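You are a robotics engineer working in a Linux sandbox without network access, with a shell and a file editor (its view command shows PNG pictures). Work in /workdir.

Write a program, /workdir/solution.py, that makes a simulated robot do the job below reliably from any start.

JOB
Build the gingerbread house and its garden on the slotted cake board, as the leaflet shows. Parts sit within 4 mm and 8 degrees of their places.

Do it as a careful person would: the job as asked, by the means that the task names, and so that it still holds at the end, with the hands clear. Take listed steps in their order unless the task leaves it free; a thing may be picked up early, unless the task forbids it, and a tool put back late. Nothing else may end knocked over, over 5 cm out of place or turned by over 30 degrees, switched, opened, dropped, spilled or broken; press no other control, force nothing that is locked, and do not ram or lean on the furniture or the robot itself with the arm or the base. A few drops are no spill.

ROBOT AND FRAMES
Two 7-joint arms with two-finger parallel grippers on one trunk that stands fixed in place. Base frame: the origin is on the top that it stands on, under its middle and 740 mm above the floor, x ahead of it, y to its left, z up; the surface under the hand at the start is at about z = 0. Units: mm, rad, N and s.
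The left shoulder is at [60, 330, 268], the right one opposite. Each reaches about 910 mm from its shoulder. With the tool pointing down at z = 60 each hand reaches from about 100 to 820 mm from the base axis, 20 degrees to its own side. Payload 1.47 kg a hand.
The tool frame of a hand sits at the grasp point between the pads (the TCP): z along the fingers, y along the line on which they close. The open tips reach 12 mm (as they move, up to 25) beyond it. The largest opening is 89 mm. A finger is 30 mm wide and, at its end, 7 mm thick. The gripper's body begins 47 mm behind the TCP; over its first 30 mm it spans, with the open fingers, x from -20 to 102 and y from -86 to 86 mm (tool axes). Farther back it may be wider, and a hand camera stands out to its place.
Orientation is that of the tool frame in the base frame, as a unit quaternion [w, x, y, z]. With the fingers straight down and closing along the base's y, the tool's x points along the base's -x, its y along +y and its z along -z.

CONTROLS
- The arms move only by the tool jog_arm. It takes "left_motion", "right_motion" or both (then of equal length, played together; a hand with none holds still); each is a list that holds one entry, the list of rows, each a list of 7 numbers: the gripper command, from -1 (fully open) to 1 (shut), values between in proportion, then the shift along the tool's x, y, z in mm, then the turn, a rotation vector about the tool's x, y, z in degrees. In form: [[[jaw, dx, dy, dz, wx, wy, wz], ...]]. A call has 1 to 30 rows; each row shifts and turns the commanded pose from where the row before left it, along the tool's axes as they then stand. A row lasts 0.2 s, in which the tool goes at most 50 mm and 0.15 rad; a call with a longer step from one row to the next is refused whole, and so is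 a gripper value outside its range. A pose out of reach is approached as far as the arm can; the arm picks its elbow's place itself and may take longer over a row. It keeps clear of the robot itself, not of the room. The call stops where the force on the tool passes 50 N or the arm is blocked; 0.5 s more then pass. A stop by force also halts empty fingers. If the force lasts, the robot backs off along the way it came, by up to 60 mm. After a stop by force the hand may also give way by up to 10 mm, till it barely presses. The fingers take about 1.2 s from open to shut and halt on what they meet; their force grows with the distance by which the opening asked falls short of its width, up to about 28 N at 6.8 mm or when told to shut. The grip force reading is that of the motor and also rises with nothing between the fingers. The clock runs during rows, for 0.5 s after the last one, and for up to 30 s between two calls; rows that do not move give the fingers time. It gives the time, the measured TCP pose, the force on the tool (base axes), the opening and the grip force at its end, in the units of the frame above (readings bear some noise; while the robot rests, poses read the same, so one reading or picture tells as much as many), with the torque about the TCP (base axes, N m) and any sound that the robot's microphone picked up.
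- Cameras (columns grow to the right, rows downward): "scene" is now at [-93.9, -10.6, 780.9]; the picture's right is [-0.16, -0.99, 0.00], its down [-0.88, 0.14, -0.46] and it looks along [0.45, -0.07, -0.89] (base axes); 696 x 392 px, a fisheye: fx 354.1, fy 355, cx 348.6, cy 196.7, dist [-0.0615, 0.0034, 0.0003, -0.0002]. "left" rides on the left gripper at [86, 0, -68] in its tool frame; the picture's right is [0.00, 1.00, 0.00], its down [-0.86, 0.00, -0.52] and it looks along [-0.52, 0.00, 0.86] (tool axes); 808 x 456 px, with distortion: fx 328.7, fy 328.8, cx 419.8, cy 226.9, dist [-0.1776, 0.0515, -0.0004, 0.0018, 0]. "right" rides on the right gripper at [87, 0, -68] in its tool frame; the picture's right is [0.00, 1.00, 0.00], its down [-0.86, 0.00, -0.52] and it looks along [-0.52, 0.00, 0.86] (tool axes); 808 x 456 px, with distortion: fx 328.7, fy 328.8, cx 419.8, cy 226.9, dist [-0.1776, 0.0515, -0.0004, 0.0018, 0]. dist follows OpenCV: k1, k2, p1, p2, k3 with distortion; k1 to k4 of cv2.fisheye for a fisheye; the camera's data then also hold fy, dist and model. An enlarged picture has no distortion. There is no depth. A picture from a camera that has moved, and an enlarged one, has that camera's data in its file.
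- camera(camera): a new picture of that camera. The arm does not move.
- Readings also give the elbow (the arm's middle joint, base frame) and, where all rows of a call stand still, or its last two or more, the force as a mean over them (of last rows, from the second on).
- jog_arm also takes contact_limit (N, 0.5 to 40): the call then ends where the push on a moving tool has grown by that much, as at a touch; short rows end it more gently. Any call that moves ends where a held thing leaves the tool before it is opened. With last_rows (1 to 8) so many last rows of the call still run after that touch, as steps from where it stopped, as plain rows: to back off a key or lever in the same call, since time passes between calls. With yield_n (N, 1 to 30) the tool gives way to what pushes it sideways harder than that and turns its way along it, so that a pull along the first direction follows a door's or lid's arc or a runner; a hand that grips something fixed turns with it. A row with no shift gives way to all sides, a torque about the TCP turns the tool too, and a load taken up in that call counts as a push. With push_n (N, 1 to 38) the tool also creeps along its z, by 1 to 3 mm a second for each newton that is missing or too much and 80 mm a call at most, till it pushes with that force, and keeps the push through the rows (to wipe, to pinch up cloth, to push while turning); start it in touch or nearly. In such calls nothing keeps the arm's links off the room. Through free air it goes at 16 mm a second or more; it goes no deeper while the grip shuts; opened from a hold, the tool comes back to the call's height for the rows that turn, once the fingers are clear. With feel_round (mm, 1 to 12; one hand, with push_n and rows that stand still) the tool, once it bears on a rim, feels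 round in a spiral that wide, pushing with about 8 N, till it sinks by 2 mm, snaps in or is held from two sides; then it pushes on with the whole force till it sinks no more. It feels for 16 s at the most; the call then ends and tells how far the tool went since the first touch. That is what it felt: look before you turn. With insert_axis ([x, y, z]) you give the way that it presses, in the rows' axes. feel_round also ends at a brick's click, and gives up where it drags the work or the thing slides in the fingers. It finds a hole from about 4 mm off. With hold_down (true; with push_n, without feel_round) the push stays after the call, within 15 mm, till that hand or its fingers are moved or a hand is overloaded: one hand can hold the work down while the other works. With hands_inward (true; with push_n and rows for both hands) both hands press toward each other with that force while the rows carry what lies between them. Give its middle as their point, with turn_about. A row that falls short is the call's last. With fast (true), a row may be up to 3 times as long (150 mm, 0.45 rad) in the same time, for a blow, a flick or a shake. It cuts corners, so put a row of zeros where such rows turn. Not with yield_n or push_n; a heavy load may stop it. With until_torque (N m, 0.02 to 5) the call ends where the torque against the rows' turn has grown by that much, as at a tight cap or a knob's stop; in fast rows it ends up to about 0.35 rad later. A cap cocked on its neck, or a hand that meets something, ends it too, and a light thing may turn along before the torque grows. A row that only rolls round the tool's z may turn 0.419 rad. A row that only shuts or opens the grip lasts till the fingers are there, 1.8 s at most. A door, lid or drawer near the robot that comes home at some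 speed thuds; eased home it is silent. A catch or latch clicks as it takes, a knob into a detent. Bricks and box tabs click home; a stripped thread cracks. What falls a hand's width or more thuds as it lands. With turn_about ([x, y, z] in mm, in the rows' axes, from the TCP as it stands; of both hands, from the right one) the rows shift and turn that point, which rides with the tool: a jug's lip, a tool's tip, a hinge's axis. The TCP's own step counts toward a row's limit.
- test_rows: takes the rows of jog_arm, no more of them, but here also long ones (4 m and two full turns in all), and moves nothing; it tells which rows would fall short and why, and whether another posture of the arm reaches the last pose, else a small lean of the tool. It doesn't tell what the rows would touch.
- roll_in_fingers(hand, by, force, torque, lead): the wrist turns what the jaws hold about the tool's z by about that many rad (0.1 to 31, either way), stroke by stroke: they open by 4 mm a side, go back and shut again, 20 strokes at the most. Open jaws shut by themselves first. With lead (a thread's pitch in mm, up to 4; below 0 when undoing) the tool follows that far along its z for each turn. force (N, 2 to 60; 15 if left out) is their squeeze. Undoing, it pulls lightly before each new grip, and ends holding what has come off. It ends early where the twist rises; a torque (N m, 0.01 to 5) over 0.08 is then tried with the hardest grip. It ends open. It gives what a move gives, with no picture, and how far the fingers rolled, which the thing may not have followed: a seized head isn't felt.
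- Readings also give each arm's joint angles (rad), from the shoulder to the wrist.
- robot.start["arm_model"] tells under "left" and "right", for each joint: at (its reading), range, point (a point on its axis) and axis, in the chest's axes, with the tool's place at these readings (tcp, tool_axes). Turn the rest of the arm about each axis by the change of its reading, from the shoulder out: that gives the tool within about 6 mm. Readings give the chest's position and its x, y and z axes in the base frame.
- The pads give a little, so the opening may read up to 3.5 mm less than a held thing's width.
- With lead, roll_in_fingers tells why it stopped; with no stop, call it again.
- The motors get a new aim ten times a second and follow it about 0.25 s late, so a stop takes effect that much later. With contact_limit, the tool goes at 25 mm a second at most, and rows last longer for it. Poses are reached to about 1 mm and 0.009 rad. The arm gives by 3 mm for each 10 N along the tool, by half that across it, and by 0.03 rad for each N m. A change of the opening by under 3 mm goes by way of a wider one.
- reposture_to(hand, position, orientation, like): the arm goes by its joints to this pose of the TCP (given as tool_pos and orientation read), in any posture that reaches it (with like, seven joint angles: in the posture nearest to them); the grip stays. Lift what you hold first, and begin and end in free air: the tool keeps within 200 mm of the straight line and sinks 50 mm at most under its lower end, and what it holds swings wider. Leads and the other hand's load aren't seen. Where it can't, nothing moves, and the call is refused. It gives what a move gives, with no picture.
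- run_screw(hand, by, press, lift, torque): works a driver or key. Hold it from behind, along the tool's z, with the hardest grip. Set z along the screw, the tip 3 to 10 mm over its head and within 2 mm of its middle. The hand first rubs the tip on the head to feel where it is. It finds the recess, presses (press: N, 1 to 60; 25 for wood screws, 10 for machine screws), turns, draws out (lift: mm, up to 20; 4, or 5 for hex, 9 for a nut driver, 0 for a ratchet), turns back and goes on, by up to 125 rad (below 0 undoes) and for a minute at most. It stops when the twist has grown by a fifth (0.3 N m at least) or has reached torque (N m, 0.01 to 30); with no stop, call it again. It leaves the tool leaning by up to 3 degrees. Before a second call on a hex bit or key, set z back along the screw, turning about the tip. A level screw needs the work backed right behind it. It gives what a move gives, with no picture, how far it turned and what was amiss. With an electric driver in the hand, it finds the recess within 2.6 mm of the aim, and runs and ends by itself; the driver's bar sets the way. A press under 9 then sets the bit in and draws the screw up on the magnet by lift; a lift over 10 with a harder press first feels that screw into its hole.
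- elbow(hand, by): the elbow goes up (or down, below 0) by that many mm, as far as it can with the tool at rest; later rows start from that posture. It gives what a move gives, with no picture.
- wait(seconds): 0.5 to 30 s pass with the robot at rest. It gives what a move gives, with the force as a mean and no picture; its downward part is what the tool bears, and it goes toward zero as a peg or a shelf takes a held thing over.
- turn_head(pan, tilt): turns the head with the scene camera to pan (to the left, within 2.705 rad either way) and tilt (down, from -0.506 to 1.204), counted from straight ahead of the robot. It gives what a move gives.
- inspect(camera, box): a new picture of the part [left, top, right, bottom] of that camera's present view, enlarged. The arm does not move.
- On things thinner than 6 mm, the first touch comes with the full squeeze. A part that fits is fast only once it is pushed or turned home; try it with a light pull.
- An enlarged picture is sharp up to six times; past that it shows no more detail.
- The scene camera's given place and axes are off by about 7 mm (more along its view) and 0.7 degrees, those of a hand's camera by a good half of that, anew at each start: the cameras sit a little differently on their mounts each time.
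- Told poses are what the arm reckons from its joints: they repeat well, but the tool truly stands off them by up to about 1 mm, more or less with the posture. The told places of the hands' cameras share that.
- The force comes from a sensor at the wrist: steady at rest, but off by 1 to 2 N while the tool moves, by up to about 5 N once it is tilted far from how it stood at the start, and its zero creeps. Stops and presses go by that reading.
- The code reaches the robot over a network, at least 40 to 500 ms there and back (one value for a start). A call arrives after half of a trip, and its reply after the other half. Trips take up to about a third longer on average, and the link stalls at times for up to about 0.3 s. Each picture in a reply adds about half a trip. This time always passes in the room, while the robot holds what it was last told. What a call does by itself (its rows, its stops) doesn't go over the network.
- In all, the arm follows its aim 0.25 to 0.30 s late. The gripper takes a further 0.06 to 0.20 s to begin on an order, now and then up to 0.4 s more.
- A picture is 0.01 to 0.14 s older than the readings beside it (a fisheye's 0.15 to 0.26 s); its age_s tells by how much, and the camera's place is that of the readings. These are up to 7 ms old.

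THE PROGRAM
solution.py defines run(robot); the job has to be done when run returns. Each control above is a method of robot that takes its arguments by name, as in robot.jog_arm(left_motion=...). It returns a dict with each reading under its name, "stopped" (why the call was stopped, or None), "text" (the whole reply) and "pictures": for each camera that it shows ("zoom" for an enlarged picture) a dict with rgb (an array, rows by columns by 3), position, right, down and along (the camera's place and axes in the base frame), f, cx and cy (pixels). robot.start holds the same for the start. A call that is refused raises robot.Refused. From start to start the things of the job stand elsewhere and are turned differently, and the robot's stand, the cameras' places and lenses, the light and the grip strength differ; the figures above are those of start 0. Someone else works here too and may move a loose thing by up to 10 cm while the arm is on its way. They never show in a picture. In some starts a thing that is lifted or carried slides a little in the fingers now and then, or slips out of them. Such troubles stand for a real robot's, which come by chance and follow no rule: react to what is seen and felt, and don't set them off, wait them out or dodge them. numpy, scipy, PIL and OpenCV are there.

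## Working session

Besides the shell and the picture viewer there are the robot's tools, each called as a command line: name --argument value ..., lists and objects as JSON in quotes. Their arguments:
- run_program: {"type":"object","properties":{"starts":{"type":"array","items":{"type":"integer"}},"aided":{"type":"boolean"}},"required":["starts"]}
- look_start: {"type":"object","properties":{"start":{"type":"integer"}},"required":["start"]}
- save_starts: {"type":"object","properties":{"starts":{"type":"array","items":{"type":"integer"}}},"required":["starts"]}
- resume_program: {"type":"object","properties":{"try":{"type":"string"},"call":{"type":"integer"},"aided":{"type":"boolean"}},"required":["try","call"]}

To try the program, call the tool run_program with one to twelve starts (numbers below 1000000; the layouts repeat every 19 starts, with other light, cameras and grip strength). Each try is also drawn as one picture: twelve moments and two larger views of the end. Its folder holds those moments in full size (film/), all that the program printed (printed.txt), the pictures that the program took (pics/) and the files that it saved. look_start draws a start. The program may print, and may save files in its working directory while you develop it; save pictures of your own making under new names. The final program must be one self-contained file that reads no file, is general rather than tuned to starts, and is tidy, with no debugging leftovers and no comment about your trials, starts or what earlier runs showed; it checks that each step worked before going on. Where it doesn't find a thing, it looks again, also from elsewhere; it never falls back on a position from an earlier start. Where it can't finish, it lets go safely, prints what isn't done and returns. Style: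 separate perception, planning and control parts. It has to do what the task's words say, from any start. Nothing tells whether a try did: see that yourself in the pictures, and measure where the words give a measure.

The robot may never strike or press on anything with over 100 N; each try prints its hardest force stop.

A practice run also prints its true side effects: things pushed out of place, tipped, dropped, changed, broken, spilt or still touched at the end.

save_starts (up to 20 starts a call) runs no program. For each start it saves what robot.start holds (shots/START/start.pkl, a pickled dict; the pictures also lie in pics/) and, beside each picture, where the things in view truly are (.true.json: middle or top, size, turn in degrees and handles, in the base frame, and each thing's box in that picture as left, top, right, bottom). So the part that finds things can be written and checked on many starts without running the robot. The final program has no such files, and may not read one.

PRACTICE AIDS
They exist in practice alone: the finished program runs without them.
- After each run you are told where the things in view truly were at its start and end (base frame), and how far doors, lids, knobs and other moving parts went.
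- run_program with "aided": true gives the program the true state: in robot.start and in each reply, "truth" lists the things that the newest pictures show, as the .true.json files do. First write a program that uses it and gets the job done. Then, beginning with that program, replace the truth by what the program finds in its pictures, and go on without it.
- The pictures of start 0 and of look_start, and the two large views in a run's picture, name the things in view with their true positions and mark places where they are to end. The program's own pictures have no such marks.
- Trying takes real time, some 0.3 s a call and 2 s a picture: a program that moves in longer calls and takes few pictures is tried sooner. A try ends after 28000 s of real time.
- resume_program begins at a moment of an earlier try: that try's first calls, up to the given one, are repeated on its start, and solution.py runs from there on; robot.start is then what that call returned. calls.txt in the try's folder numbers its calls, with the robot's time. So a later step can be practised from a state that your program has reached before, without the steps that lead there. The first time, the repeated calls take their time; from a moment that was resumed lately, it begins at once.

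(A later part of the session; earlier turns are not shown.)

View /workdir/runs/026_start206/film.png

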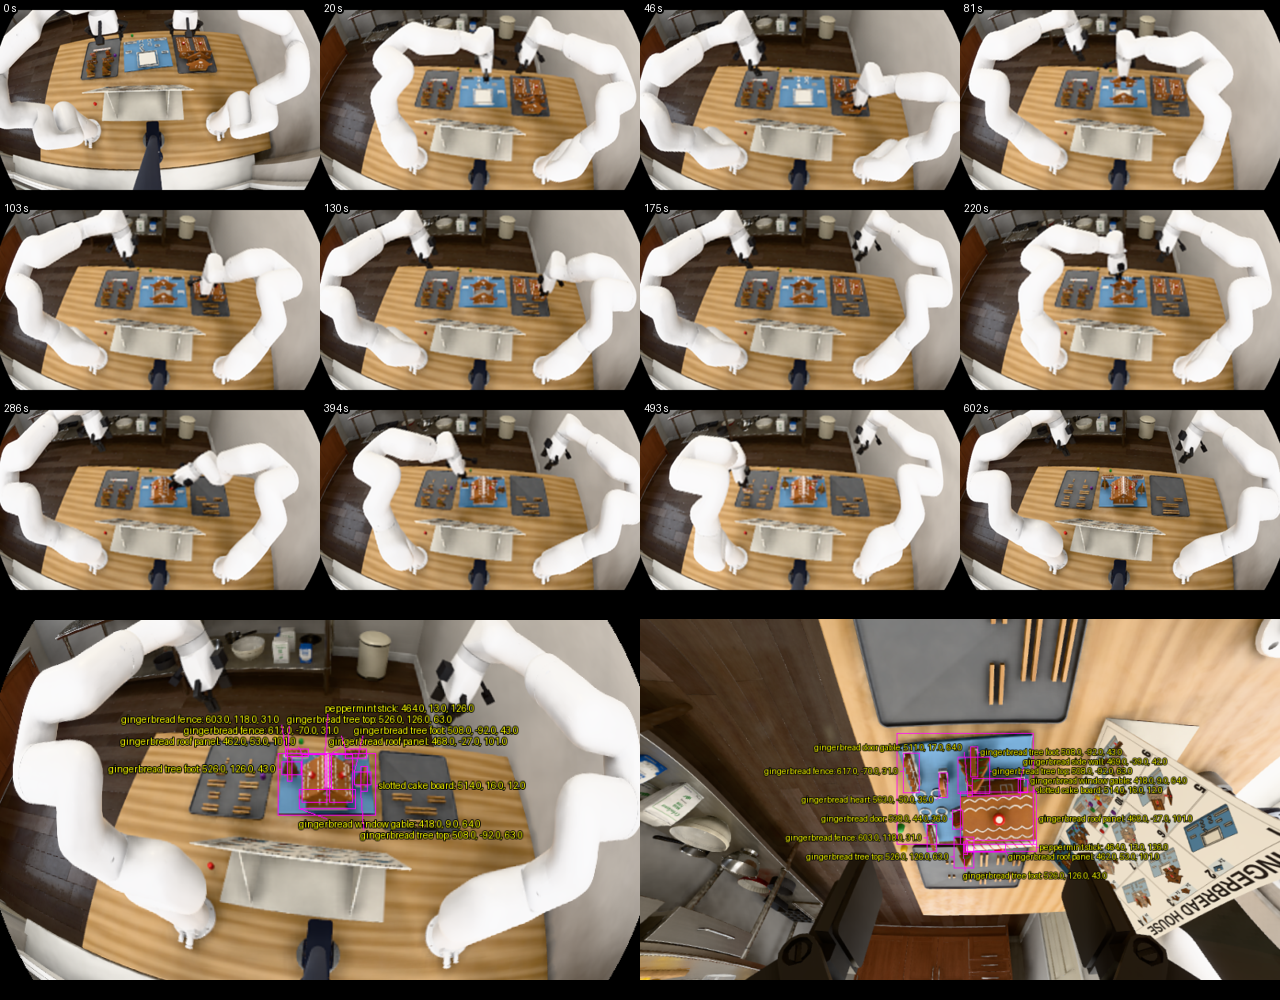

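```bash
cd /workdir && wc -l src/*.py && cat src/a_geometry.py src/b_kit.py
```

```text
  155 src/a_geometry.py
  123 src/b_kit.py
  274 src/c_edges.py
  339 src/d_find.py
  262 src/e_plan.py
   99 src/f_control.py
  311 src/g_build.py
   99 src/z_dev.py
 1662 total
import contextlib
import functools
import itertools
from collections import namedtuple

import cv2
import numpy as np
from scipy.ndimage import map_coordinates
from scipy.spatial import cKDTree
from scipy.spatial.transform import Rotation

# ============================================================================
# Geometry: poses are 4 x 4 matrices, lengths mm, angles degrees
# ============================================================================


def pose(xyz=(0, 0, 0), turn=(0, 0, 0)):
    """Pose from a place and a rotation vector."""
    T = np.eye(4)
    T[:3, :3] = Rotation.from_rotvec(np.asarray(turn, float), degrees=True).as_matrix()
    T[:3, 3] = xyz
    return T


def flat(x=0, y=0, z=0, yaw=0):
    """Pose that is turned about z only."""
    return pose((x, y, z), (0, 0, yaw))


def inverse(T):
    return np.linalg.inv(T)


def moved(T, shift):
    """T shifted along the base's axes."""
    return pose(shift) @ T


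def raised(T, height):
    return moved(T, (0, 0, height))


def apply(T, points):
    return np.asarray(points, float) @ T[:3, :3].T + T[:3, 3]


def turn_of(T):
    return Rotation.from_matrix(T[:3, :3]).as_rotvec(degrees=True)


def twist_of(T):
    """The six numbers that pose() makes T from."""
    return np.r_[T[:3, 3], turn_of(T)]


def apart(A, B):
    """The distance and the angle between two poses."""
    twist = twist_of(inverse(A) @ B)
    return np.linalg.norm(twist[:3]), np.linalg.norm(twist[3:])


def yaw_of(T):
    return np.degrees(np.arctan2(T[1, 0], T[0, 0]))


def wrap(angle, period=360.0):
    return (angle + period / 2) % period - period / 2


def unit(v):
    v = np.asarray(v, float)
    return v / (np.linalg.norm(v, axis=-1, keepdims=True) + 1e-12)


class Solid:
    """A closed polyhedron of one paint, with sample points along its edges."""

    def __init__(self, vertices, faces, paint, rounding=0.0, spacing=2.0):
        self.vertices = np.asarray(vertices, float)
        self.paint, self.rounding = paint, rounding
        areas = np.array([np.cross(self.vertices[f], np.roll(self.vertices[f], -1, 0)).sum(0) for f in faces])
        if sum(a @ self.vertices[f[0]] for a, f in zip(areas, faces)) < 0:
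            faces, areas = [f[::-1] for f in faces], -areas
        self.faces, self.normals = faces, unit(areas)
        self.offsets = np.array([n @ self.vertices[f[0]] for n, f in zip(self.normals, faces)])
        owner = {(a, b): k for k, f in enumerate(faces) for a, b in zip(f, f[1:] + f[:1])}
        samples = []
        for (a, b), k in owner.items():
            if a < b and self.normals[k] @ self.normals[owner[b, a]] < 0.9999:
                start, span = self.vertices[a], self.vertices[b] - self.vertices[a]
                count = max(1, int(np.linalg.norm(span) / spacing))
                samples += [(start + span * (i + 0.5) / count, unit(span), self.normals[k], self.normals[owner[b, a]])
                            for i in range(count)]
        self.points, self.tangents, self.side_a, self.side_b = np.array(samples).transpose(1, 0, 2)


def loft(loops, paint, closed=False, at=np.eye(4), **options):
    """Solid through loops of equally many points; closed joins the last to the first."""
    n, count = len(loops[0]), len(loops)
    faces = [[k * n + i, k * n + (i + 1) % n, (k + 1) % count * n + (i + 1) % n, (k + 1) % count * n + i]
             for k in range(count if closed else count - 1) for i in range(n)]
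    if not closed:
        faces += [list(range(n))[::-1], list(range((count - 1) * n, count * n))]
    return Solid(apply(at, np.vstack(loops)), faces, paint, **options)


def rectangle(length, width, z):
    return [(sx * length / 2, sy * width / 2, z) for sx, sy in ((1, 1), (-1, 1), (-1, -1), (1, -1))]


def circle(radius, z, count=24):
    return [(radius * np.cos(a), radius * np.sin(a), z) for a in np.arange(count) * 2 * np.pi / count]


def block(length, width, low, high, paint, **options):
    return loft([rectangle(length, width, low), rectangle(length, width, high)], paint, **options)


def lathe(profile, paint, **options):
    return loft([circle(radius, z) for radius, z in profile], paint, **options)


def rod(start, end, radius, paint):
    axis = np.asarray(end) - start
    lean = Rotation.align_vectors([axis], [(0, 0, 1)])[0].as_rotvec(degrees=True)
    ends = [circle(radius, z, 10) for z in (-radius / 2, np.linalg.norm(axis) + radius / 2)]
    return loft(ends, paint, at=pose(start, lean), spacing=1000)


class Body:
    """Solids that move together, with their pose in the base frame."""

    def __init__(self, solids, at=np.eye(4), name=""):
        self.solids, self.pose, self.name = solids, at.copy(), name
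        corners = np.vstack([solid.vertices for solid in solids])
        self.low, self.high = corners.min(0), corners.max(0)

    @property
    def middle(self):
        return apply(self.pose, (self.low + self.high) / 2)

    def box(self, margin=0.0):
        """The corners of the box around it."""
        return apply(self.pose, list(itertools.product(*zip(self.low - margin, self.high + margin))))

    def covers(self, places):
        """Whether places lie within its outline, as seen from above."""
        return (np.abs(apply(inverse(self.pose), places)[..., :2]) < self.high[:2]).all(-1)

    def points(self):
        """Points along all its edges."""
        return apply(self.pose, np.vstack([solid.points for solid in self.solids]))

    def at(self, T):
        return Body(self.solids, T, self.name)


# ============================================================================
# The kit: shapes of the board, the trays and the parts, and the leaflet's places
# ============================================================================

SIGNS = {"left": 1, "right": -1}
THICKNESS = 7.0
BOARD_TOP = 12.0
TRAY_TOP = 4.3
PITCH = 40.0
NOTCH = (64.3, 53.6)
KNOB_RADIUS, KNOB_TOP = 10.0, 21.0

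GABLE = [(54.7, 0), (54.8, 39.9), (70.9, 48.1), (77.5, 55.6), (71.4, 60.8), NOTCH, (3.6, 104.5)]
HALF_OUTLINES = {
    "window gable": GABLE,
    "door gable": [(9.5, 52), (15, 39.5), (15, 0)] + GABLE,
    "side wall": [(42.4, 0), (42.4, 60.2)],
    "heart": [(10, 0), (11, 1.5), (11, 11.5), (6.4, 15.6), (15.9, 26.1), (19.5, 31.2), (19.8, 36.5), (18, 41.2),
              (13.3, 44.3), (8, 45), (3.2, 42.8), (0, 39.2)],
    "door": [(12.3, 0), (13.4, 1.5), (13.4, 39), (7.8, 47.7)],
    "tree foot": [(15, 0), (15, 12), (27, 12), (15.5, 34), (22, 34), (11, 62), (6, 62), (3.9, 58.7), (3.9, 36)],
    "tree top": [(3.9, 24), (3.9, 3.3), (5.8, 0), (27, 0), (15.5, 22), (22, 22), (10, 50), (15, 50), (1.9, 77.8)],
    "fence": [(33.7, 0), (35, 1.5), (35, 29), (28, 36.8), (21, 28.8), (14, 36.8), (7, 28.8), (0, 36.8)],
}


def cookie(half):
    """An upright part from its right half: x across, y through it, z up from its foot."""
    outline = list(half) + [(-x, z) for x, z in half[::-1] if x > 0]
    return [loft([[(x, y, z) for x, z in outline] for y in (-THICKNESS / 2, THICKNESS / 2)], "brown", rounding=0.8,
                 spacing=1.5)]


SHAPES = {kind: cookie(half) for kind, half in HALF_OUTLINES.items()}
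SHAPES["roof panel"] = [block(124, 82, 0, THICKNESS, "brown", rounding=0.8),
                        lathe([(KNOB_RADIUS, THICKNESS), (KNOB_RADIUS, 18), (8, KNOB_TOP)], "red")]
SHAPES["peppermint stick"] = [lathe([(5, -60), (6, -59), (6, 59), (5, 60)], "sugar", at=pose(turn=(0, 90, 0)))]
GUMDROPS = {paint + " gumdrop": paint for paint in ("red", "green", "yellow", "purple")}
SHAPES.update({kind: [lathe([(9, 0), (8.5, 13), (6.3, 17.5), (3.3, 19.4), (0.5, 20)], paint, spacing=1.5)]
               for kind, paint in GUMDROPS.items()})

SLOTS = {"right tree": (flat(-15, -108, BOARD_TOP, 90), 38.8), "left tree": (flat(20, 108, BOARD_TOP, 90), 38.8),
         "heart": (flat(43, -70, BOARD_TOP, 90), 30.8), "door": (flat(26, 25, BOARD_TOP, 25), 35.8),
         "right fence": (flat(96, -94, BOARD_TOP, 90), 78.8), "left fence": (flat(96, 94, BOARD_TOP, 90), 78.8)}
RINGS = {"red": flat(63, -26, BOARD_TOP), "green": flat(63, 26, BOARD_TOP),
         "yellow": flat(98, -26, BOARD_TOP), "purple": flat(98, 26, BOARD_TOP)}
HOUSE = flat(-50, 0, BOARD_TOP)


def board_shape():
    """The board; its x points from the house to the garden's gate."""
    def frame(length, width, height, at):
        loops = [rectangle(length - 2 * inset, width - 2 * inset, z)
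                 for inset, z in ((0, 0), (0, height), (1.2, height), (4, height - 1.4), (4, 0))]
        return loft(loops, "white", closed=True, at=at, spacing=3)

    floor = [rectangle(85.4, 95.4, 0), rectangle(85.4, 95.4, 9.5), rectangle(82.4, 92.4, 11)]
    ring = [circle(radius, z) for radius, z in ((12.55, 0), (12.55, 5.3), (11.5, 5.3), (9.63, 4.15), (9.63, 0))]
    return ([block(230, 280, 0, BOARD_TOP, "blue", rounding=2.5, spacing=4), frame(108.5, 118.8, 10.4, HOUSE),
             loft(floor, "white", at=HOUSE, spacing=3)]
            + [frame(length, 15.6, 9, at) for at, length in SLOTS.values()]
            + [loft(ring, "white", closed=True, at=at, spacing=9) for at in RINGS.values()])


# What each tray holds: kind, x, y and the length of the rails that it stands between.
TRAY_CONTENTS = {
    "right": [("window gable", -120, 0, 100), ("door gable", -75, 0, 100), ("side wall", -30, 56, 60),
              ("side wall", -30, -56, 60), ("roof panel", 71, 56, 0), ("roof panel", 71, -56, 0)],
    "left": [("heart", 15, 50, 32), ("door", 15, -50, 32), ("peppermint stick", 63, 0, 0),
             ("tree foot", -75, -50, 36), ("tree foot", -75, 50, 36), ("tree top", -120, -50, 52),
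             ("tree top", -120, 50, 52), ("fence", -30, -54, 60), ("fence", -30, 54, 60)],
}


def tray_shape(side):
    def rounded(inset, z):
        corners = rectangle(300 - 32, 240 - 32, z)
        return [(x + (16 - inset) * np.cos(a), y + (16 - inset) * np.sin(a), z) for k, (x, y, _) in enumerate(corners)
                for a in (k + np.linspace(0, 1, 4)) * np.pi / 2]

    solids = [loft([rounded(3, 0), rounded(0, 12), rounded(3, 12), rounded(6, TRAY_TOP)], "tray", spacing=4)]
    for kind, x, y, rail in TRAY_CONTENTS[side]:
        if rail:
            solids += [block(6, rail, TRAY_TOP, TRAY_TOP + 10, "wood", at=flat(x + dx, y)) for dx in (-7, 7)]
        elif kind == "peppermint stick":
            solids += [block(22, 8, TRAY_TOP, TRAY_TOP + 8, "wood", at=flat(x, y + dy)) for dy in (-40, 40)]
    return solids


def place_on_tray(kind, x, y):
    if kind == "roof panel":
        return flat(x, y, TRAY_TOP)
    return flat(x, y, 17 if kind == "peppermint stick" else TRAY_TOP, 90)


def leaflet_shape():
    """The leaflet on its stand; it faces along x."""
    sheet = pose((92, 0, 0), (0, -25, 0))
    return ([block(185, 424, 0, 4, "paper", spacing=10)]
            + [block(4, 424, z, z + 30, "paper", at=sheet, spacing=10) for z in range(0, 300, 30)])


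def fingertip_reach(opening):
    """How far the fingertips stand beyond the TCP; the fingers swing on links."""
    return np.sqrt(53.5 ** 2 - (opening / 2 - 10) ** 2) - 28.9


@functools.lru_cache(maxsize=None)
def gripper_shape(opening):
    """The hand, in its tool frame."""
    tip, pad = fingertip_reach(opening), opening / 2
    solids = [block(60, 104, -150, -47, "shell", at=flat(2)), block(25, 32, -118, -82, "black", at=flat(-42.5)),
              block(34, 25, -98, -66, "black", at=flat(90))]
    for side in (1, -1):
        def section(inner, outer, z, half_width=15.0):
            return [(x, side * (pad + y), z) for x, y in ((half_width, inner), (-half_width, inner),
                                                          (-half_width, outer), (half_width, outer))]
        solids += [loft([section(0, 7, tip, 13), section(0, 7, tip - 2), section(0, 7, tip - 40)], "black"),
                   loft([section(7, 12, tip - 14), section(7, 12, tip - 40)], "black"),
                   loft([section(0, 12, tip - 40), section(0, 32, tip - 60), section(10, 46, tip - 70)], "black")]
    return solids
```

```bash
cd /workdir && cat src/e_plan.py src/f_control.py
```

```text
# ============================================================================
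# Planning: the order of work, grips and routes
# ============================================================================

POINTING_DOWN = pose(turn=(0, 180, 0))
HAND_CAMERA, HAND_SIGHT = np.array([86.5, 0, -68]), np.array([-0.5165, 0, 0.8563])
SHOULDER = np.array([60.0, 330.0, 268.0])
UPPER_ARM, FOREARM = 297.7, 351.2

# A step: the kind of part, its seat on the board, the heights over the seat at which it
# starts to meet something, and the hand that is meant to do it.
Step = namedtuple("Step", "kind seat entry side")
# How a kind is held: the height of the fingertips on it, its width there, by how much less the fingers are set.
Hold = namedtuple("Hold", "height width squeeze")
# A way to do a step: grip is the tool's pose on the part, which counts as turned where it waits and at its seat.
Plan = namedtuple("Plan", "side grip opening pick_turn seat_turn cost")


def roof_seat(sign):
    slope = np.radians(PITCH)
    return HOUSE @ pose((0, sign * (NOTCH[0] - 41 * np.cos(slope)), NOTCH[1] + 41 * np.sin(slope)), (-sign * PITCH, 0, 0))


TREES, TREE_TOP = [SLOTS["right tree"][0], SLOTS["left tree"][0]], flat(0, 0, 12, 90)
STEPS = [Step("window gable", HOUSE @ flat(-46.5, 0, 0, 90), 10.3, "right"),
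         Step("door gable", HOUSE @ flat(46.5, 0, 0, 90), 10.3, "right"),
         *[Step("side wall", HOUSE @ flat(0, y), 10.3, "right") for y in (-51.5, 51.5)],
         *[Step(kind, SLOTS[kind][0], 9, "left") for kind in ("heart", "door")],
         *[Step("roof panel", roof_seat(sign), 4, "right") for sign in (1, -1)],
         Step("peppermint stick", HOUSE @ flat(0, 0, 114.5), 3, "left"),
         *[Step("tree foot", seat, 9, "left") for seat in TREES],
         *[Step("tree top", seat @ TREE_TOP, 50, "left") for seat in TREES],
         *[Step("fence", SLOTS[name][0], 9, "left") for name in ("right fence", "left fence")],
         *[Step(kind, RINGS[paint], 5.3, "left") for kind, paint in GUMDROPS.items()]]

# Fingers that are set near 6 mm may squeeze with their full force, which gingerbread does not bear.
HOLDS = {kind: Hold(height, THICKNESS, 0.6) for kind, height in (
    ("window gable", 68), ("door gable", 68), ("side wall", 32), ("heart", 23), ("door", 28), ("tree foot", 34),
    ("tree top", 55), ("fence", 17))}
HOLDS.update({"roof panel": Hold(9.5, 20, 2.8), "peppermint stick": Hold(-3, 12, 1.8),
              **{kind: Hold(5, 17.5, 2.0) for kind in GUMDROPS}})
RELEASE_GAP = 9.0
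HOVER, DROP = 26.0, 0.5
HEADROOM = 30.0  # under a carried part, which may slide down in the fingers


def part_for(scene, step):
    """The part that is set aside for a step; at first the nearest free one of its kind is chosen."""
    parts = [part for part in scene.parts if part.name == step.kind and (part.step is None or part.step is step)]
    if not parts:
        return None
    part = min(parts, key=lambda part: (part.step is None, apart(part.pose, scene.board.pose @ step.seat)[0]))
    part.step = step
    return part


def seat_of(scene, step):
    """The body that a step's part is set on, and its pose on that."""
    if step.kind != "tree top":
        return scene.board, step.seat
    feet = [part for part in scene.parts if part.name == "tree foot"]
    return min(feet, key=lambda foot: apart(foot.pose, scene.board.pose @ step.seat)[0]), TREE_TOP


def overlap(part):
    """How far the fingers reach down over a part."""
    return part.high[2] - HOLDS[part.name].height


def tool_pose(xyz, yaw, pitch=0.0):
    """Tool pose with the fingers down; at yaw 180 the hand's camera is on the side away from the robot."""
    return flat(*xyz, yaw) @ POINTING_DOWN @ pose(turn=(0, pitch, 0))


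def viewpoint(target, distance, yaw, elevation):
    """Tool pose whose camera looks down at a target."""
    T = tool_pose((0, 0, 0), yaw, elevation - 58.9)
    return moved(T, np.asarray(target) - apply(T, HAND_CAMERA + distance * HAND_SIGHT))


def easy_yaw(T, side):
    """The yaw at which the wrist is in the middle of its range: the camera faces away from the shoulder."""
    return np.degrees(np.arctan2(T[1, 3] - SIGNS[side] * SHOULDER[1], T[0, 3] - SHOULDER[0])) + 180 * SIGNS[side]


def lean_and_yaw(T, side):
    """A tool pose's lean (rotation vector) and its yaw within the wrist's range."""
    axis = np.cross([0, 0, -1], T[:3, 2])
    lean = unit(axis) * np.degrees(np.arctan2(np.linalg.norm(axis), -T[2, 2]))
    middle = easy_yaw(T, side)
    return lean, middle + wrap(yaw_of(pose(turn=-lean) @ T @ POINTING_DOWN) - middle)


def tool_path(start, goal, side, step=45.0, swing=8.0):
    """Poses along a straight line, in steps of at most so many mm and degrees."""
    a, b = (np.hstack([T[:3, 3], *lean_and_yaw(T, side)]) for T in (start, goal))
    count = int(np.ceil(max(np.linalg.norm((b - a)[:3]) / step, np.linalg.norm((b - a)[3:]) / swing, 1)))
    return [pose(at[:3], at[3:6]) @ flat(yaw=at[6]) @ POINTING_DOWN for at in np.linspace(a, b, count + 1)[1:]]


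def wrist_of(T, side):
    """The way from the shoulder to the wrist for a tool pose."""
    way = apply(T, (0, 0, -247)) - SHOULDER * (1, SIGNS[side], 1)
    return way - 76 * unit(way - (way @ T[:3, 2]) * T[:3, 2])


def stretch(T, side):
    return np.linalg.norm(wrist_of(T, side))


def leaflet_room(T, side, leaflet):
    """The gap between the arm, with its elbow up, and the leaflet's upper edge."""
    if leaflet is None:
        return np.inf
    wrist = wrist_of(T, side)
    reach, ahead = np.linalg.norm(wrist), unit(wrist)
    up = unit((0, 0, 1) - ahead[2] * ahead)
    bend = np.arccos(np.clip((UPPER_ARM ** 2 + reach ** 2 - FOREARM ** 2) / (2 * UPPER_ARM * reach), -1, 1))
    arm_end, elbow = (UPPER_ARM * (np.cos(angle) * ahead + np.sin(angle) * up) for angle in (bend + 0.178, bend))
    line = np.vstack([np.linspace(0, arm_end, 10), np.linspace(elbow, wrist, 10)]) + SHOULDER * (1, SIGNS[side], 1)
    local = apply(inverse(leaflet.pose), line)
    return np.linalg.norm(local - np.clip(local, (-35, -212, 0), (-35, 212, leaflet.high[2])), axis=1).min() - 58


@functools.lru_cache(maxsize=None)
def hand_boxes(opening):
    """The hand's half on the side of the tool's +y, as the low and high corners of boxes."""
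    tip, pad = fingertip_reach(opening), opening / 2
    finger = [[(-15, pad, -47), (15, pad + 7, tip)], [(-9, pad, -47), (9, pad + 13.5, tip - 11)],
              [(-15.5, pad, -47), (15.5, pad + 17, -11)]]
    links = [[(-half, 0, -70), (half, pad + y, z)] for half, y, z in ((9, 23, -17), (13, 30, -24), (13, 39, -30), (8, 50, -37))]
    body = [[(-23, 0, -77), (28, 54, -46)], [(-31, 0, -110), (33, 54, -70)], [(-39, 0, -200), (39, 56, -105)]]
    back, camera = [(-56, 0, -124), (-30, 17, -81)], [(30, 0, -128), (108, 14, -65)]
    return np.array(finger + links + body + [back, camera])


def clearance(T, opening, points, heights=(0,)):
    """The least distance from some points to the hand, as that is raised to some heights."""
    local = apply(inverse(T), np.vstack([points - (0, 0, z) for z in heights]))
    local[:, 1] = np.abs(local[:, 1])
    low, high = hand_boxes(opening).transpose(1, 2, 0)[..., None]
    gaps = [np.maximum(np.maximum(a - x, x - b), 0) for a, b, x in zip(low, high, local.T)]
    return np.sqrt(sum(gap * gap for gap in gaps).min(initial=1e4))


def obstacles_near(scene, place, but):
    """The topmost points around a place: of the board, whose rims may come 3 mm nearer, and of the rest."""
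    def topmost(points):
        points = points[np.argsort(-points[:, 2])]
        points = points[np.unique(points[:, :2] // 2.5, axis=0, return_index=True)[1]]
        reach = np.clip(45 + 1.5 * (points[:, 2] - place[2]), 45, 150)
        return points[np.linalg.norm(points[:, :2] - place[:2], axis=1) < reach]

    return [topmost(scene.board.points() - (0, 0, 3)),
            topmost(np.vstack([body.points() for body in scene.bodies(but) if body is not scene.board]))]


def turns_of(kind):
    """The turns about its own z that leave a part the same."""
    return [flat(yaw=yaw) for yaw in range(0, 360, 15 if kind in GUMDROPS else 180)]


def grips_of(kind):
    """Tool poses on a part, each with a cost."""
    hold = HOLDS[kind]
    leans, shifts, spins, rise = range(-30, 31, 5), (0, -4, 4), (0,), 0
    if kind == "fence":
        shifts, rise = (0, -7, 7), 10
    elif kind in GUMDROPS:
        leans, shifts, rise = range(-20, 21, 5), (0, -4, 4, -7, 7), 9
    elif kind == "roof panel":
        leans, shifts, spins, rise = range(-20, 21, 5), (0,), (0, 45, -45), 13
    elif kind == "peppermint stick":
        leans, shifts = (0,), (0, -12, 12, -24, 24)
    for lean, shift, spin in itertools.product(leans, shifts, spins):
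        tips = tool_pose((shift, 0, hold.height + rise * abs(np.sin(np.radians(lean)))), spin, lean)
        yield tips @ flat(z=-fingertip_reach(hold.width)), abs(lean) / 5 + abs(shift) / 2 + abs(spin) / 45


def posture_cost(T, side):
    """How awkward a tool pose is for an arm; infinite where it is out of range."""
    reach, twist = stretch(raised(T, 50), side), abs(lean_and_yaw(T, side)[1] - easy_yaw(T, side))
    if reach > UPPER_ARM + FOREARM - 10 or twist > 140:
        return np.inf
    return max(reach - 595, 0) ** 2 / 150 + max(180 - reach, 0) / 10 + (twist / 100) ** 2


def best_turn(scene, at, kind, grip, side, opening, obstacles, limit):
    """The best of a part's turns for a hand that comes straight down on it, with its cost."""
    best = np.inf, None
    options = [(posture_cost(at @ turn @ grip, side), turn) for turn in turns_of(kind)]
    for cost, turn in sorted(options, key=lambda option: option[0]):
        T = at @ turn @ grip
        for (points, weight), (width, heights) in itertools.product(
                zip(obstacles, (0.6, 1.8)), ((HOLDS[kind].width, (1.5,)), (opening, (0, 12, 30)))):
            if cost < min(best[0], limit):
                room = clearance(T, width, points, heights)
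                cost += weight * (max(8 / (room + 0.1) - 0.8, 0) + max(6 - room, 0))
        if cost < min(best[0], limit):
            cost += max(25 - leaflet_room(T, side, scene.leaflet), 0) ** 2 / 15
            best = min(best, (cost, turn), key=lambda option: option[0])
    return best


def plan_step(scene, part, step, seat):
    """The cheapest way to take a part to its seat, or None."""
    kind, width = step.kind, HOLDS[step.kind].width
    at_pick, at_seat = (obstacles_near(scene, T[:3, 3], part) for T in (part.pose, seat))
    options = [(cost + 25 * (side != step.side), side, grip) for grip, cost in grips_of(kind) for side in SIGNS]
    best = Plan(None, None, None, None, None, np.inf)
    for cost, side, grip in sorted(options, key=lambda option: option[0]):
        if cost >= best.cost:
            break
        seat_cost, seat_turn = best_turn(scene, seat, kind, grip, side, width + RELEASE_GAP, at_seat, best.cost - cost)
        for opening, so_far in ((width + 18, cost + seat_cost), (width + 10, cost + seat_cost + 2)):
            if so_far < best.cost:
                pick_cost, turn = best_turn(scene, part.pose, kind, grip, side, opening, at_pick, best.cost - so_far)
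                if so_far + pick_cost < best.cost:
                    best = Plan(side, grip, opening, turn, seat_turn, so_far + pick_cost)
    return best if best.side else None


def way_in(step, seat):
    """A part's poses from its hover down to its seat, closer together where it meets something."""
    def down(T, high, low, entries):
        heights = [high]
        while heights[-1] > low:
            gap = min(abs(heights[-1] - entry) for entry in entries)
            heights.append(max(heights[-1] - np.clip(gap / 2 - 0.5, 1, 5), low))
        return [raised(T, z) for z in heights]

    if step.kind == "side wall":  # askew, it passes between the gables with room to spare
        return (down(seat @ flat(yaw=22), 60 + HOVER, 18, (0,)) + [seat @ flat(z=18, yaw=yaw) for yaw in range(18, 0, -3)]
                + down(seat, 18, DROP, (step.entry,)))
    if step.kind in GUMDROPS:  # the fingers stay over the ring
        return down(seat, step.entry + HOVER / 2, 1.8, (step.entry,))
    return down(seat, step.entry + HOVER, DROP, (step.entry, 25) if step.kind == "tree top" else (step.entry,))


def route(scene, start, goal, side, opening, load=None):
    """Waypoints up, over and down that keep the hand and its load clear of the things below."""
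    corners = np.array([corner for box in hand_boxes(opening)
                        for corner in itertools.product(*np.linspace(*box, 3).T[:2], box[1:, 2])])
    outline = np.vstack([corners, corners * (1, -1, 1)])
    if load is not None:
        outline = np.vstack([outline, apply(inverse(start), load.points()[::5])])
    things = np.vstack([body.points()[::3] for body in scene.bodies(load)])
    things_by_place = cKDTree(things[:, :2])
    path, levels = [start] + tool_path(start, goal, side, 15, 7), []
    for T in path:
        swept = apply(T, outline)
        pairs = cKDTree(swept[:, :2]).sparse_distance_matrix(things_by_place, 22, output_type="ndarray")
        depth = (things[pairs["j"], 2] - swept[pairs["i"], 2]).max(initial=-swept[:, 2].min())
        levels.append(T[2, 3] + max(depth + HEADROOM, 0))
    # The way is a string pulled taut over these levels.
    waypoints, k = [raised(start, levels[0] - start[2, 3])], 0
    while k < len(path) - 1:
        k = max(range(k + 1, len(path)), key=lambda j: (levels[j] - levels[k] + 1e-6 * (j - k) ** 2) / (j - k))
        waypoints.append(raised(path[k], levels[k] - path[k][2, 3]))
    return waypoints + [goal]


# ============================================================================
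# Control: the two arms
# ============================================================================

FULL_OPENING = 88.9


class Arm:
    """One arm. It keeps the pose that it was last told (aim), the newest readings, and its load's pose in the hand."""

    def __init__(self, robot, side, readings):
        self.robot, self.side, self.readings = robot, side, readings
        self.aim, self.asked = self.tool, FULL_OPENING
        self.load, self.in_hand = None, None

    @property
    def tool(self):
        w, x, y, z = self.readings[self.side + "_orientation"]
        return pose(self.readings[self.side + "_tool_pos"], Rotation.from_quat([x, y, z, w]).as_rotvec(degrees=True))

    @property
    def opening(self):
        return self.readings[self.side + "_width"]

    @property
    def force(self):
        return np.array(self.readings[self.side + "_contact_force"], float)

    @property
    def squeeze(self):
        return self.readings[self.side + "_grip_force"]

    @property
    def holds(self):
        return self.load is not None and self.squeeze > 0.8

    def body(self):
        """The hand and the arm's links as they stand, for what they hide."""
        tool, shoulder = self.tool, SHOULDER * (1, SIGNS[self.side], 1)
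        elbow, wrist = np.array(self.readings[self.side + "_elbow"]), shoulder + wrist_of(tool, self.side)
        joints = [*apply(inverse(tool), [shoulder, elbow + (0, 0, 55), wrist + (0, 0, 30)]), (0, 0, -247), (0, 0, -165)]
        links = [rod(a, b, 48, "shell") for a, b in zip(joints, joints[1:])]
        return Body(gripper_shape(round(self.opening)) + links, tool)

    def path(self, goals, step=45.0, swing=8.0):
        return [T for start, goal in zip([self.aim] + goals, goals) if max(apart(start, goal)) > 0.01
                for T in tool_path(start, goal, self.side, step, swing)]

    def follow(self, path, **options):
        """Goes through the poses, one a row. Gives the reason if it was stopped."""
        jaw = float(np.clip(1 - 2 * self.asked / FULL_OPENING, -1, 1))
        rows = [[jaw] + twist_of(inverse(a) @ b).tolist() for a, b in zip([self.aim] + path, path)]
        stopped = None
        for first in range(0, len(rows), 30):
            self.readings.update(self.robot.jog_arm(**{self.side + "_motion": [rows[first:first + 30]]}, **options))
            stopped = self.readings["stopped"]
            self.aim = self.tool if stopped else path[:first + 30][-1]
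            if stopped:
                break
        self.miss = self.tool[:3, 3] - self.aim[:3, 3]  # DEV
        if np.linalg.norm(self.force) < 3:  # the arm's own aim drifts from the sum of the rows
            self.aim = moved(self.aim, 0.3 * (self.tool - self.aim)[:3, 3])
        if self.load:
            self.load.pose = self.aim @ self.in_hand
        if stopped and "left the tool" in stopped:
            self.load = None
        return stopped

    def move(self, *goals, step=45.0, swing=8.0, **options):
        return self.follow(self.path(list(goals), step, swing), **options)

    def unwind(self):
        """Rolls the hand a little toward the middle of the wrist's range."""
        roll = SIGNS[self.side] * np.clip(np.degrees(self.readings[self.side + "_joint angles"][6]), -44, 44)
        self.follow([self.aim @ flat(yaw=roll * k / 2) for k in (1, 2)])

    def lift_elbow(self):
        """The elbow creeps sideways and down as the arm works."""
        if abs(self.readings[self.side + "_joint angles"][2]) > 0.8:
            before = self.readings[self.side + "_joint angles"], self.readings[self.side + "_elbow"], self.tool  # DEV
            self.readings.update(self.robot.elbow(hand=self.side, by=150))
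            note("elbow", before[:2], self.readings[self.side + "_joint angles"], self.readings[self.side + "_elbow"], apart(before[2], self.tool), self.readings["stopped"])  # DEV

    def open_to(self, width):
        self.asked = width
        self.follow([self.aim])

    def grip(self, hold):
        """Closes gently, again and again till the fingers bear, as they stop a little differently each time."""
        for _ in range(14):
            self.open_to(hold.width - hold.squeeze)
            self.readings.update(self.robot.wait(seconds=0.5))
            note("grip", self.asked, self.opening, self.squeeze, self.force)  # DEV
            if self.squeeze > 1.5:
                return True
            self.open_to(hold.width + 6)
        return False
```

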